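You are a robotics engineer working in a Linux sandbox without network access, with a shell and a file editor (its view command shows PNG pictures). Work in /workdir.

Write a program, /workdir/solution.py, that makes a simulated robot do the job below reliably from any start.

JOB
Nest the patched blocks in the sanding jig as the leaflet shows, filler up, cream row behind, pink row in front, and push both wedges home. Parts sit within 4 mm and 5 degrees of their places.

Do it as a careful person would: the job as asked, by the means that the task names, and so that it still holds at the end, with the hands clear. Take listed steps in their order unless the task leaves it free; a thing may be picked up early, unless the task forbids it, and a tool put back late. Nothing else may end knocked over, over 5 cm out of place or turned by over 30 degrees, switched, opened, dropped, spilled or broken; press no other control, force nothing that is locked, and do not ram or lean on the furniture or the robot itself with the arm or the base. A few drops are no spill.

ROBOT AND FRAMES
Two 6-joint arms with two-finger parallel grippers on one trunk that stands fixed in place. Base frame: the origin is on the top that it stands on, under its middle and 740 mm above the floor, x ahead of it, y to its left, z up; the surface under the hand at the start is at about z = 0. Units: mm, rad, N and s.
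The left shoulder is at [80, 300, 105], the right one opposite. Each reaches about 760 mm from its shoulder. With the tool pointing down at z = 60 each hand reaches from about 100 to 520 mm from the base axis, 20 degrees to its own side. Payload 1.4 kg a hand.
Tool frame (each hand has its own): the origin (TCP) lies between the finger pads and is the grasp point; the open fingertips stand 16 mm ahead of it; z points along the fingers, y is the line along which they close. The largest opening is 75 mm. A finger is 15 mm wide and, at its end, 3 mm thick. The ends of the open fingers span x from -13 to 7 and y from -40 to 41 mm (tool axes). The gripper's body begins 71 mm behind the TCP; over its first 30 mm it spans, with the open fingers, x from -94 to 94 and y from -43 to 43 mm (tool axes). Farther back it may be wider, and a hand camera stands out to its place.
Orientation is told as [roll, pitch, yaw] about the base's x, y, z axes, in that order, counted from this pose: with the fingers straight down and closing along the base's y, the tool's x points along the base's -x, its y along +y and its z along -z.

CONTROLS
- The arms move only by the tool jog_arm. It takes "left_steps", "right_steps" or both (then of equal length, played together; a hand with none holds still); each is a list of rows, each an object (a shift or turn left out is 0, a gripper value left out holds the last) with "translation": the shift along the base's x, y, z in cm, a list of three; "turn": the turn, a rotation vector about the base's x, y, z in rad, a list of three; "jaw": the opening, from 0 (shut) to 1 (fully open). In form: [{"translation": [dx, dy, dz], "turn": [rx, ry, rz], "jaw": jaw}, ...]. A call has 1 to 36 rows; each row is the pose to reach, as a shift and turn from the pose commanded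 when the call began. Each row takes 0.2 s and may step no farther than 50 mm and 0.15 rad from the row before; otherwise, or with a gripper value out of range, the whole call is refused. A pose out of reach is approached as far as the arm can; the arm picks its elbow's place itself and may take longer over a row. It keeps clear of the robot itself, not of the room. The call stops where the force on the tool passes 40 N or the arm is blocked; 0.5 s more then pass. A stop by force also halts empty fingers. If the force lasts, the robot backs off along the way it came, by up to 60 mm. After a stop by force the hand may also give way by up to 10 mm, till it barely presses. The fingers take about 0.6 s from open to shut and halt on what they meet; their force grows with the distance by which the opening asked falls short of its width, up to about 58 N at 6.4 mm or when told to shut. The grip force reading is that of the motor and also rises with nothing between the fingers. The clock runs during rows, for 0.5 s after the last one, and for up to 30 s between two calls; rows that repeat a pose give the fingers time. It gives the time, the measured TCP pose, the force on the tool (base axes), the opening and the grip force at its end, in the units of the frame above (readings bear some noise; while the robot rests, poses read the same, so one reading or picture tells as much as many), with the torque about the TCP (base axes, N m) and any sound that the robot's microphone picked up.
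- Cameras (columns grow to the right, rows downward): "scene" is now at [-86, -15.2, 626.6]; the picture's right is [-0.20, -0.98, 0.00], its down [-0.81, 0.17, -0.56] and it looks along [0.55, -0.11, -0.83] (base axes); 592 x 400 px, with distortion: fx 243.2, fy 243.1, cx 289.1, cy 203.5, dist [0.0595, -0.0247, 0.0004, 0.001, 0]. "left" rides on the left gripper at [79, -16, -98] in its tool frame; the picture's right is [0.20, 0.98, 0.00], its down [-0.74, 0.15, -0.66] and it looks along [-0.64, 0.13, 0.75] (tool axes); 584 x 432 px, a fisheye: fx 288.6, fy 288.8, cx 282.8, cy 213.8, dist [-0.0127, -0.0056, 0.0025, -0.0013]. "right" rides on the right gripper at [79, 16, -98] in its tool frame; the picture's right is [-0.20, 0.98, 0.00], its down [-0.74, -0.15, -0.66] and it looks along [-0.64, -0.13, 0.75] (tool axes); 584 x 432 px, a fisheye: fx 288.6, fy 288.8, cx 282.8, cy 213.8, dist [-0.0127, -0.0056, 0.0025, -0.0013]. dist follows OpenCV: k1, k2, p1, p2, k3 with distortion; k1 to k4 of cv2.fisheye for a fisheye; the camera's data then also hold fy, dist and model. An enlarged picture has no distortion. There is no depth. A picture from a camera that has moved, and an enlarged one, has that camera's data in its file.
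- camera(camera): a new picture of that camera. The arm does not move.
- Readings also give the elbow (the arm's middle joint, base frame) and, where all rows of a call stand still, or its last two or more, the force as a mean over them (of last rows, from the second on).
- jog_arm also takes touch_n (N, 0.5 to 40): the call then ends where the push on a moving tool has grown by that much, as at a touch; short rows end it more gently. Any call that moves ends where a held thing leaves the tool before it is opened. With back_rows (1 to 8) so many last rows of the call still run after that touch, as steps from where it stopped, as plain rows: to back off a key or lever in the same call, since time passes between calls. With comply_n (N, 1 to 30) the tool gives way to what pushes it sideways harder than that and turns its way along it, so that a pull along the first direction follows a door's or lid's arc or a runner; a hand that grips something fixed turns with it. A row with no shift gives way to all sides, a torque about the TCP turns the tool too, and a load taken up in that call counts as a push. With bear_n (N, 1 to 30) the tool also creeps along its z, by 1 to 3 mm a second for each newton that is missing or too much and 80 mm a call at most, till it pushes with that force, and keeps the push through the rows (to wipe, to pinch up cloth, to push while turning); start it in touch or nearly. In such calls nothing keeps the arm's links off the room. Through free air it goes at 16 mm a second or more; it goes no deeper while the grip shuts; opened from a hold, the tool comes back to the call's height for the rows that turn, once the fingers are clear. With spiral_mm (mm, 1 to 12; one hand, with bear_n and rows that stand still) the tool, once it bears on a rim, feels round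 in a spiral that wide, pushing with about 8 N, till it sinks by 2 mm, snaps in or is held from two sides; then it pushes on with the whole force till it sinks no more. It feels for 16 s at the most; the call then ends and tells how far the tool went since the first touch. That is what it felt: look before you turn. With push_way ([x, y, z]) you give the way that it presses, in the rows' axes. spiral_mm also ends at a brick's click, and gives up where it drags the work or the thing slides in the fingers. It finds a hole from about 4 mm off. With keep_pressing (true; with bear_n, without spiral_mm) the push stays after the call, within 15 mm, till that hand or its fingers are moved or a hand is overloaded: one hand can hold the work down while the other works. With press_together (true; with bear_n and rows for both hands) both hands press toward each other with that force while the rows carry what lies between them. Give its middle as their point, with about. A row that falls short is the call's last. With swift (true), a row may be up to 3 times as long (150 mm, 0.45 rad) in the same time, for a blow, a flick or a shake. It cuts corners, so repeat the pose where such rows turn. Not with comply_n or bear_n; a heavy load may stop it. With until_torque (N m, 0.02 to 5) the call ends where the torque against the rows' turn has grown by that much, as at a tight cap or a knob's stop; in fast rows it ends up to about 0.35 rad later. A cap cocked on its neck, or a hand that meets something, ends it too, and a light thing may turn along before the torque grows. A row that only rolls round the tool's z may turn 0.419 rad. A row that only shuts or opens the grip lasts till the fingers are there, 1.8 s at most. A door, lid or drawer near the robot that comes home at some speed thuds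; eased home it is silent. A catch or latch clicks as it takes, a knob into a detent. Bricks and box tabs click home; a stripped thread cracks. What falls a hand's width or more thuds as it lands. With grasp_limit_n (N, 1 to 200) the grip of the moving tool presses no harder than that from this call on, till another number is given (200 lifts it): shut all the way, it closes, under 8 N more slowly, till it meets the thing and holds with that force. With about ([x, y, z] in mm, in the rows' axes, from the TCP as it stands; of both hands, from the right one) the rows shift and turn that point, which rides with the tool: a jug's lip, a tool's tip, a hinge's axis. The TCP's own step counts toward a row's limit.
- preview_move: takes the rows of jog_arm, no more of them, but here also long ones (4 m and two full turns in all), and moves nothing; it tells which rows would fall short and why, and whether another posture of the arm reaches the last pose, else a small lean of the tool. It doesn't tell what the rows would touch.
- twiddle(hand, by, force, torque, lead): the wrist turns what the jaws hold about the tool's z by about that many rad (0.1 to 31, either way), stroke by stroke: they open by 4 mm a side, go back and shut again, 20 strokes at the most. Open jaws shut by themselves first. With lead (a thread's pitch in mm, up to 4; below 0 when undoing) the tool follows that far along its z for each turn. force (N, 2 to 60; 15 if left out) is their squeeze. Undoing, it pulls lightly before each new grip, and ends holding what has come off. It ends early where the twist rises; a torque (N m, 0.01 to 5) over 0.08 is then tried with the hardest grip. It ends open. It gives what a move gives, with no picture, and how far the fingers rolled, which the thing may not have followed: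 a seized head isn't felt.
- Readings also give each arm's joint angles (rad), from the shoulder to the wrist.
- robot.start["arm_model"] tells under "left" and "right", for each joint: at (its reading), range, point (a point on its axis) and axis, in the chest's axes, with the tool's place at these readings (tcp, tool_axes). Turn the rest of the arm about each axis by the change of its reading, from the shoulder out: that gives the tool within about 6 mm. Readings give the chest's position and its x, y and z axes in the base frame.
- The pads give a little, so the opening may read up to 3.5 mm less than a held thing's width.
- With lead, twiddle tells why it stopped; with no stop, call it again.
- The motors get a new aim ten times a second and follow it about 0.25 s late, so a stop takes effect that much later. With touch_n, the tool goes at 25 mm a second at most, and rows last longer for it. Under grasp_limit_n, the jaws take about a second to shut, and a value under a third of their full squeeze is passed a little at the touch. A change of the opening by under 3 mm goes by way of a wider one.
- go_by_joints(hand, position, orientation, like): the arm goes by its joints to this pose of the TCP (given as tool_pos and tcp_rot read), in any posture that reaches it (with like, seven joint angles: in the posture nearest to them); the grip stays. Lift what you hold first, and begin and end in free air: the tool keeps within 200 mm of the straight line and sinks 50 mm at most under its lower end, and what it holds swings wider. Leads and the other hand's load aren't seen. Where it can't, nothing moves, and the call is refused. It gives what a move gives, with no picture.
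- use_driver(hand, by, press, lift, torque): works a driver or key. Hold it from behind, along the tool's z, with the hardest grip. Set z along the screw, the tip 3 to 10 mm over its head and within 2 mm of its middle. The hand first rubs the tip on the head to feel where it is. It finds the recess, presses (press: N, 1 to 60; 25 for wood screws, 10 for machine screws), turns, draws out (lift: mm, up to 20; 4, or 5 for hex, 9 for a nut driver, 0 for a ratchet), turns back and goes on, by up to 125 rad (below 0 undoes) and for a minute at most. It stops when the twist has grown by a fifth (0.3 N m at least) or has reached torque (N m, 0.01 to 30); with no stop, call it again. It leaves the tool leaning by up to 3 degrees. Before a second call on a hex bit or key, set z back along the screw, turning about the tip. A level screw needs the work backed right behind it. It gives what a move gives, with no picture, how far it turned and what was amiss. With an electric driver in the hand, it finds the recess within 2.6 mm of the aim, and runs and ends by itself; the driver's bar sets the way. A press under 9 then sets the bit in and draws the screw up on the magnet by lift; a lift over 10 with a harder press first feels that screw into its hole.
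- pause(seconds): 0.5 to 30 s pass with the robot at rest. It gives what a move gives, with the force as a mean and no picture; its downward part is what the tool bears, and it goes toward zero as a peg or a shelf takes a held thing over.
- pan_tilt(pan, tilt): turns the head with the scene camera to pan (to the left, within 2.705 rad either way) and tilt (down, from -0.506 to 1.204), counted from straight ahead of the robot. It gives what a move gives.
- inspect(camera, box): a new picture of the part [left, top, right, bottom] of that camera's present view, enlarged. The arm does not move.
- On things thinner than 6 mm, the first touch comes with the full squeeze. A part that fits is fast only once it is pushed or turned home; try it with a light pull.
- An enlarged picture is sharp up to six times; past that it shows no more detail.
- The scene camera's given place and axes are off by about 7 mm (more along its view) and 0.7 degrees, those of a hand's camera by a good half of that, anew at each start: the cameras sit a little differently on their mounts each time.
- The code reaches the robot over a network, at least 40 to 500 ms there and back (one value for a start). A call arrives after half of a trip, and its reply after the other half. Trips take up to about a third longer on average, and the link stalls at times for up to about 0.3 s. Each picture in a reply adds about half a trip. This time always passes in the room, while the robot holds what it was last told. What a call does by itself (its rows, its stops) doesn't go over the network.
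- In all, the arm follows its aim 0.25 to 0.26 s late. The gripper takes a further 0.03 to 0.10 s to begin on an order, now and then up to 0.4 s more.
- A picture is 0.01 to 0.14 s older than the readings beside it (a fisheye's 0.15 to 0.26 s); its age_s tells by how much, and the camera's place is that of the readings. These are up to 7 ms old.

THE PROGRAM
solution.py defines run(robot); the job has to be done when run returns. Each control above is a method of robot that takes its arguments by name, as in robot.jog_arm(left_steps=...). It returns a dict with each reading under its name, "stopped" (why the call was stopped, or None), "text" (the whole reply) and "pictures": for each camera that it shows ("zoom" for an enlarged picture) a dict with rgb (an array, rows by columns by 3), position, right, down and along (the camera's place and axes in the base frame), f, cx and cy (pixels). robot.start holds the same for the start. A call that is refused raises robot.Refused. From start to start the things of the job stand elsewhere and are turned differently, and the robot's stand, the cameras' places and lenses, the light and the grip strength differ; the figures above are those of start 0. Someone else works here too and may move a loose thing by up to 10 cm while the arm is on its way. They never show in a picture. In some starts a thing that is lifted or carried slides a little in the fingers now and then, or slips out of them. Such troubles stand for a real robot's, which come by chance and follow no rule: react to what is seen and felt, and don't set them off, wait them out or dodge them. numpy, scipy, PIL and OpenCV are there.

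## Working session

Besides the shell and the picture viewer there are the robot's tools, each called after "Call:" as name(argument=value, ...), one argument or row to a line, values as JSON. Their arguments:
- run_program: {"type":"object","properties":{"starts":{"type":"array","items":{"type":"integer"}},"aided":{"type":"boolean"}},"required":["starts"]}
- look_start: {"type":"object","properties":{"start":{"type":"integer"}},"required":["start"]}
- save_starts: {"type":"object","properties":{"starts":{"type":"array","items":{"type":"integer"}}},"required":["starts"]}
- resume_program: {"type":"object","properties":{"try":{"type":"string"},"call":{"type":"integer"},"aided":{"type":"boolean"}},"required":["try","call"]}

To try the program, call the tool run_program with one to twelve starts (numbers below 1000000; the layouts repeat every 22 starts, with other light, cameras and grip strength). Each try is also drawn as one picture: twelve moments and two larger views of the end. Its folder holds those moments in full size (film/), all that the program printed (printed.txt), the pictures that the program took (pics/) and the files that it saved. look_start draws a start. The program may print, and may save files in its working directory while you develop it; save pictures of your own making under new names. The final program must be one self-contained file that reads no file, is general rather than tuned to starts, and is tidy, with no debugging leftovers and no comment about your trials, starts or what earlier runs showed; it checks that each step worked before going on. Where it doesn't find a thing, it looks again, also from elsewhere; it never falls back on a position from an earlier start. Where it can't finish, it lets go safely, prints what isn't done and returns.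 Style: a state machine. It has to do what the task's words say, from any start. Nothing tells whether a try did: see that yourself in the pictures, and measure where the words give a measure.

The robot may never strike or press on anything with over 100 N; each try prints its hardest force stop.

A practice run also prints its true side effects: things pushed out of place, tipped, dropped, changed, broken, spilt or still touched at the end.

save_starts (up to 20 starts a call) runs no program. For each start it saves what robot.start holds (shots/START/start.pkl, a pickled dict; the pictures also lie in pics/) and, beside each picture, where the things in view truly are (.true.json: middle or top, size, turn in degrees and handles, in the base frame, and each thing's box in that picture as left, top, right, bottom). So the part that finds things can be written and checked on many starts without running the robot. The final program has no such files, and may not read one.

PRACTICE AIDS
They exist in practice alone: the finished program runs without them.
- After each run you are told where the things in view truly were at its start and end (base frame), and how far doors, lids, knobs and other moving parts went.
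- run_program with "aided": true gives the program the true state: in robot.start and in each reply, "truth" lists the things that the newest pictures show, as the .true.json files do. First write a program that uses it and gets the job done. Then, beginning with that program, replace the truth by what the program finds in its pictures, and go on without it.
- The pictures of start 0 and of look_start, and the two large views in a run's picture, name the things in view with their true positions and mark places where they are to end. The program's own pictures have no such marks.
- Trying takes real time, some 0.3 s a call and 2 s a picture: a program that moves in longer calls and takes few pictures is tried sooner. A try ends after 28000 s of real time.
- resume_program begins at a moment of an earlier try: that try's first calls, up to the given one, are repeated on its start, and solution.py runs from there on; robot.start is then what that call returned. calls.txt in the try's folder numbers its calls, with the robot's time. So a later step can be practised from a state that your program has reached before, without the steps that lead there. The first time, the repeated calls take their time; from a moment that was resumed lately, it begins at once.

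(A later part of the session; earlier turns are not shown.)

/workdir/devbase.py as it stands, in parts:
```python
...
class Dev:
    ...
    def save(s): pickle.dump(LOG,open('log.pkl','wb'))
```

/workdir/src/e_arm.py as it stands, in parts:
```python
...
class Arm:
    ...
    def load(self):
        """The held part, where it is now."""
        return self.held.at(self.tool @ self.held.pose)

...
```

```bash
cd /workdir; ls runs/024_start212 runs/024_start212/film; cat > meas.py <<'E'
import numpy as np
# true end poses as told by run_program: (x, y, yaw) cream, pink, bars, wedges
R={
212:((480,260,0),"462 235 -90,462 336 -90,462 184 90,462 135 -90,462 385 90,462 285 90;406 285 90,406 235 -90,406 135 -90,406 335 -90,406 184 90,406 385 90;378 261 90,434 260 90;349 358 -90,349 188 -90"),
213:(None,"564 123 -135,457 15 45,599 158 45,492 51 -135,529 88 45,422 -19 -135;490 128 45,455 93 -135,418 56 45,560 197 45,382 21 -135,525 163 -135;451 129 -135,491 90 45;379 97 -135,500 218 -135"),
214:(None,"564 123 -135,457 15 45,494 53 -135,422 -19 -135,599 158 45,530 88 45;489 127 45,418 56 45,383 21 -135,559 197 45,453 91 -135,524 162 -135;451 129 45,490 89 45;379 98 -135,499 218 -135"),
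215:((480,60,0),"462 184 90,462 35 -90,462 135 -90,462 -14 90,462 84 90,462 -64 -90;406 36 -90,406 185 90,406 -14 90,406 87 90,406 -65 -90,406 136 -90;434 60 -90,378 60 -90;349 158 -90,349 -13 -90"),
216:((480,-40,0),"462 -65 -90,462 -114 90,462 34 -90,462 -165 -90,462 83 90,462 -16 90;406 -165 -90,406 36 -90,406 -116 90,406 85 90,406 -65 -90,406 -13 90;434 -40 90,378 -40 90;349 -113 -90,349 57 -90"),
217:(None,"550 -108 135,584 -143 -45,443 -1 -45,514 -73 -45,408 33 135,479 -38 135;438 -76 135,474 -112 -45,545 -183 -45,368 -6 135,511 -148 135,403 -41 -45;436 -114 135,477 -75 135;348 -66 -45,468 -186 -45"),
218:((480,-90,0),"462 -14 -90,462 -165 90,462 35 90,462 -116 -90,462 -67 90,462 -214 -90;406 -117 -90,406 -64 90,406 -166 90,406 35 90,406 -215 -90,406 -15 -90;378 -90 -90,434 -90 -90;349 8 -90,349 -162 -90"),
219:((480,60,0),"462 185 90,462 -15 90,462 136 -90,462 34 -90,462 83 90,462 -64 -90;406 33 -90,406 136 -90,406 -16 90,406 185 90,406 -65 -90,406 87 90;434 59 -90,378 60 -90;349 158 -90,349 -13 -90"),
220:((480,-40,0),"462 34 -90,462 -114 90,462 83 90,462 -165 -90,462 -16 90,462 -65 -90;406 -165 -90,406 -66 -90,406 -116 90,406 35 -90,406 -14 90,406 85 90;378 -40 -90,434 -39 -90;349 -112 -90,349 57 -90"),
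221:((480,-40,0),"462 35 -90,462 -15 90,462 84 90,462 -165 -90,462 -66 -90,462 -115 90;406 -63 -90,406 36 -90,406 -116 90,406 -13 90,406 -165 -90,406 85 90;378 -41 -90,434 -39 -90;349 56 -90,349 -113 -90"),
222:((480,160,0),"462 236 -90,462 85 90,462 285 90,462 134 -90,462 183 90,462 36 -90;406 35 -90,406 135 -90,406 84 90,406 235 -90,406 185 90,406 285 90;434 161 90,378 160 -90;349 258 -90,349 87 -90"),
223:((480,60,0),"462 185 90,462 -16 90,462 83 90,462 -65 -90,462 135 -90,462 33 -90;406 87 90,406 36 -90,406 -14 90,406 136 -90,406 -65 -90,406 185 90;378 60 90,434 61 -90;349 -13 -90,349 158 -90")}
P=[[(-18,124.25-49.7*k,-90 if k%2 else 90) for k in range(6)],[(-74,124.25-49.7*k,-90 if k%2 else 90) for k in range(6)],[(-46,0,90),(-102,0,90)],[(-131,95,-90),(-131,-75,-90)]]
def check(n,jig,s):
    G=[np.array([list(map(float,p.split())) for p in g.split(',')]) for g in s.split(';')]
    yaw=G[3][0,2]+90;c,sn=np.cos(np.radians(yaw)),np.sin(np.radians(yaw));M=np.array([[c,-sn],[sn,c]])
    o=np.array(jig[:2]) if jig else np.vstack(G[:3])[:,:2].mean(0)-M@np.vstack(P[:3])[:,:2].mean(0)
    out=[]
    for k,(g,p) in enumerate(zip(G,P)):
        p=np.array(p);l=(g[:,:2]-o)@M;d=np.linalg.norm(l[:,None]-p[:,:2],axis=2);m=d.argmin(1);assert len(set(m))==len(m)
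        per=180 if k==2 else 360
        out.append((round(float(d.min(1).max()),1),float(np.abs((g[:,2]-yaw-p[m,2]+per/2)%per-per/2).max())))
    print(n,out,'wedge along',np.round(l[:,1]-p[m,1],1))
if __name__=='__main__':
    for n,(jig,s) in R.items(): check(n,jig,s)
E
python3 meas.py
```

```text
runs/024_start212:
calls.txt
film
film.png
pics
printed.txt
solution.py

runs/024_start212/film:
00_0s.png
01_22s.png
02_77s.png
03_102s.png
04_131s.png
05_189s.png
06_240s.png
07_322s.png
08_403s.png
09_512s.png
10_685s.png
11_743s.png
212 [(1.5, 0.0), (1.4, 0.0), (1.0, 0.0), (3.0, 0.0)] wedge along [3. 3.]
213 [(2.3, 0.0), (1.8, 0.0), (0.5, 0.0), (2.2, 0.0)] wedge along [1.1 2.2]
214 [(2.1, 0.0), (0.8, 0.0), (1.0, 0.0), (2.0, 0.0)] wedge along [2.  1.7]
215 [(0.8, 0.0), (2.2, 0.0), (0.0, 0.0), (3.0, 0.0)] wedge along [3. 2.]
216 [(1.2, 0.0), (2.2, 0.0), (0.0, 0.0), (2.0, 0.0)] wedge along [2. 2.]
217 [(1.3, 0.0), (1.9, 0.0), (0.8, 0.0), (2.2, 0.0)] wedge along [1.9 2.2]
218 [(1.8, 0.0), (2.1, 0.0), (0.0, 0.0), (3.0, 0.0)] wedge along [3. 3.]
219 [(1.8, 0.0), (2.2, 0.0), (1.0, 0.0), (3.0, 0.0)] wedge along [3. 2.]
220 [(1.2, 0.0), (1.4, 0.0), (1.0, 0.0), (3.0, 0.0)] wedge along [3. 2.]
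221 [(1.1, 0.0), (2.2, 0.0), (1.0, 0.0), (2.0, 0.0)] wedge along [1. 2.]
222 [(1.8, 0.0), (1.4, 0.0), (1.0, 0.0), (3.0, 0.0)] wedge along [3. 2.]
223 [(2.1, 0.0), (2.2, 0.0), (1.0, 0.0), (3.0, 0.0)] wedge along [2. 3.]
```

View /workdir/runs/024_start217/film.png

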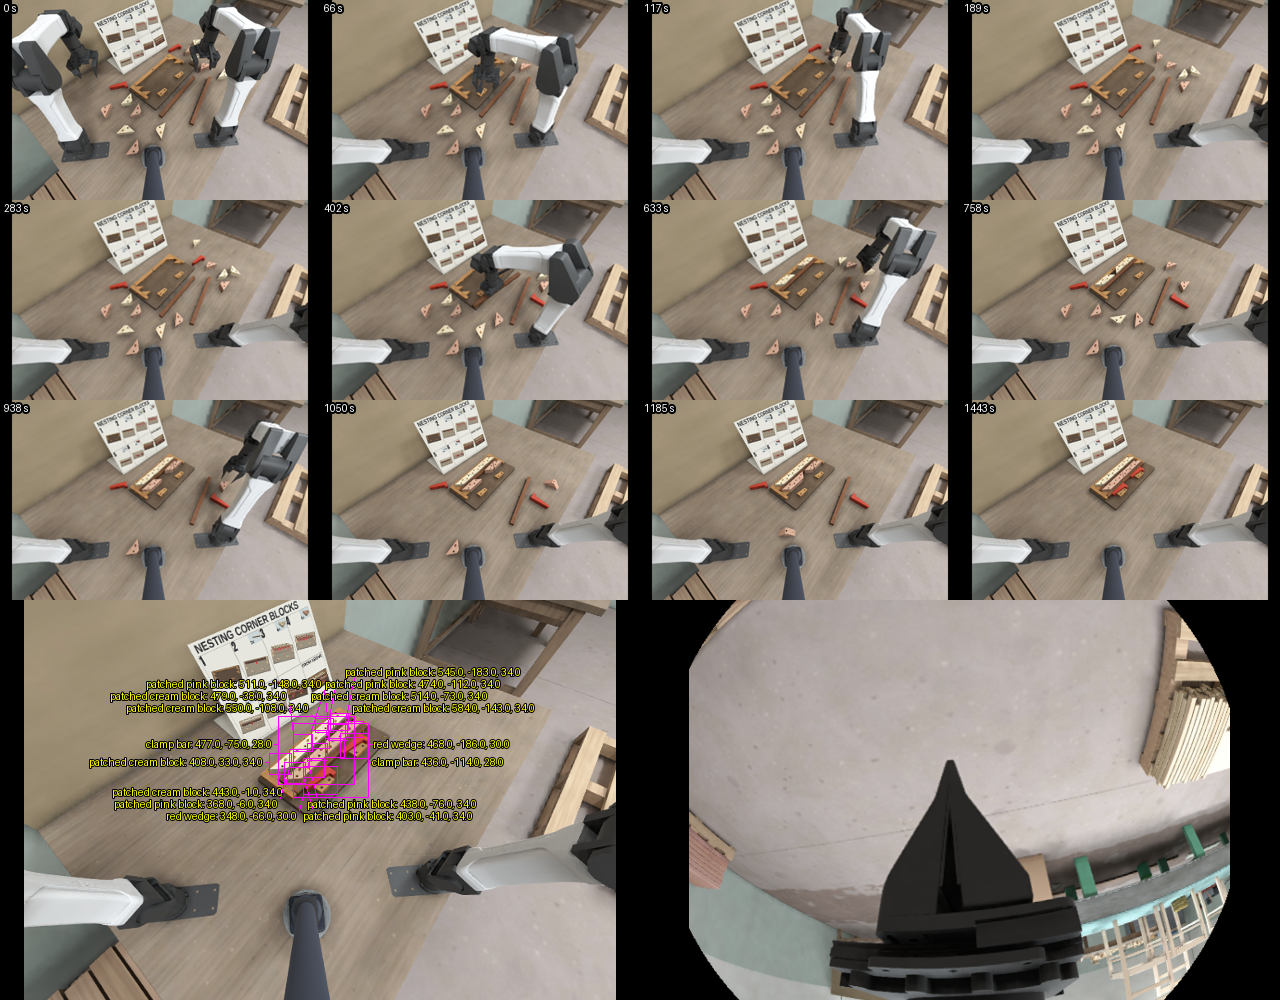

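```bash
cd /workdir; ls start0 start0/pics shots/0/pics; python3 - <<'E'
import json
d=json.load(open('shots/0/pics/000_scene.true.json'))
print(type(d), d.keys() if isinstance(d,dict) else len(d))
L=d if isinstance(d,list) else sum([v for v in d.values() if isinstance(v,list)],[])
seen=set()
for t in L:
    if isinstance(t,dict) and t.get('name') not in seen: seen.add(t.get('name'));print(t)
E
python3 - <<'E'
import glob,os
from PIL import Image
import numpy as np
ims=[]
for n in range(212,224):
    fs=sorted(glob.glob(f'/workdir/runs/024_start{n}/pics/*.png'),key=lambda f:int(os.path.basename(f).split('_')[0]))[-2:]
    ims+= [Image.open(f).convert('RGB') for f in fs]
print(ims[0].size)
w,h=470,318
M=Image.new('RGB',(w*4,h*6))
for k,i in enumerate(ims): M.paste(i.resize((w,h),Image.LANCZOS),(k%4*w if False else ((k^1)%4)*w,k//4*h))
M.save('/workdir/v/a.png')
E
```

```text
shots/0/pics:
000_left.json
000_left.png
000_left.true.json
000_right.json
000_right.png
000_right.true.json
000_scene.json
000_scene.png
000_scene.true.json

start0:
pics

start0/pics:
000_left.json
000_left.png
000_right.json
000_right.png
000_scene.json
000_scene.png
<class 'dict'> dict_keys(['time_s', 'things'])
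{'name': 'patched cream block', 'centre': [240.0, 245.0, 16.0], 'size': [84.0, 36.0, 31.0], 'yaw': -109.0, 'tilt': 0, 'foot_top_z': [0.0, 31.0], 'box': [148, 240, 183, 260]}
{'name': 'patched pink block', 'centre': [249.0, -268.0, 16.0], 'size': [84.0, 36.0, 31.0], 'yaw': 74.0, 'tilt': 0, 'foot_top_z': [0.0, 31.0], 'box': [334, 206, 364, 223]}
{'name': 'clamp bar', 'centre': [119.0, 9.0, 10.0], 'size': [342.0, 20.0, 20.0], 'yaw': -95.0, 'tilt': 0, 'foot_top_z': [0.0, 20.0], 'box': [193, 265, 330, 288]}
{'name': 'red wedge', 'centre': [570.0, 103.0, 12.0], 'size': [100.0, 38.0, 24.0], 'yaw': -96.0, 'tilt': 0, 'foot_top_z': [0.0, 24.0], 'box': [203, 149, 234, 161]}
{'name': 'leaflet', 'centre': [713.0, -109.0, 133.0], 'size': [420.0, 193.0, 265.0], 'yaw': -92.0, 'tilt': 0, 'foot_top_z': [0.0, 265.0], 'box': [197, 39, 330, 148]}
(592, 399)
```

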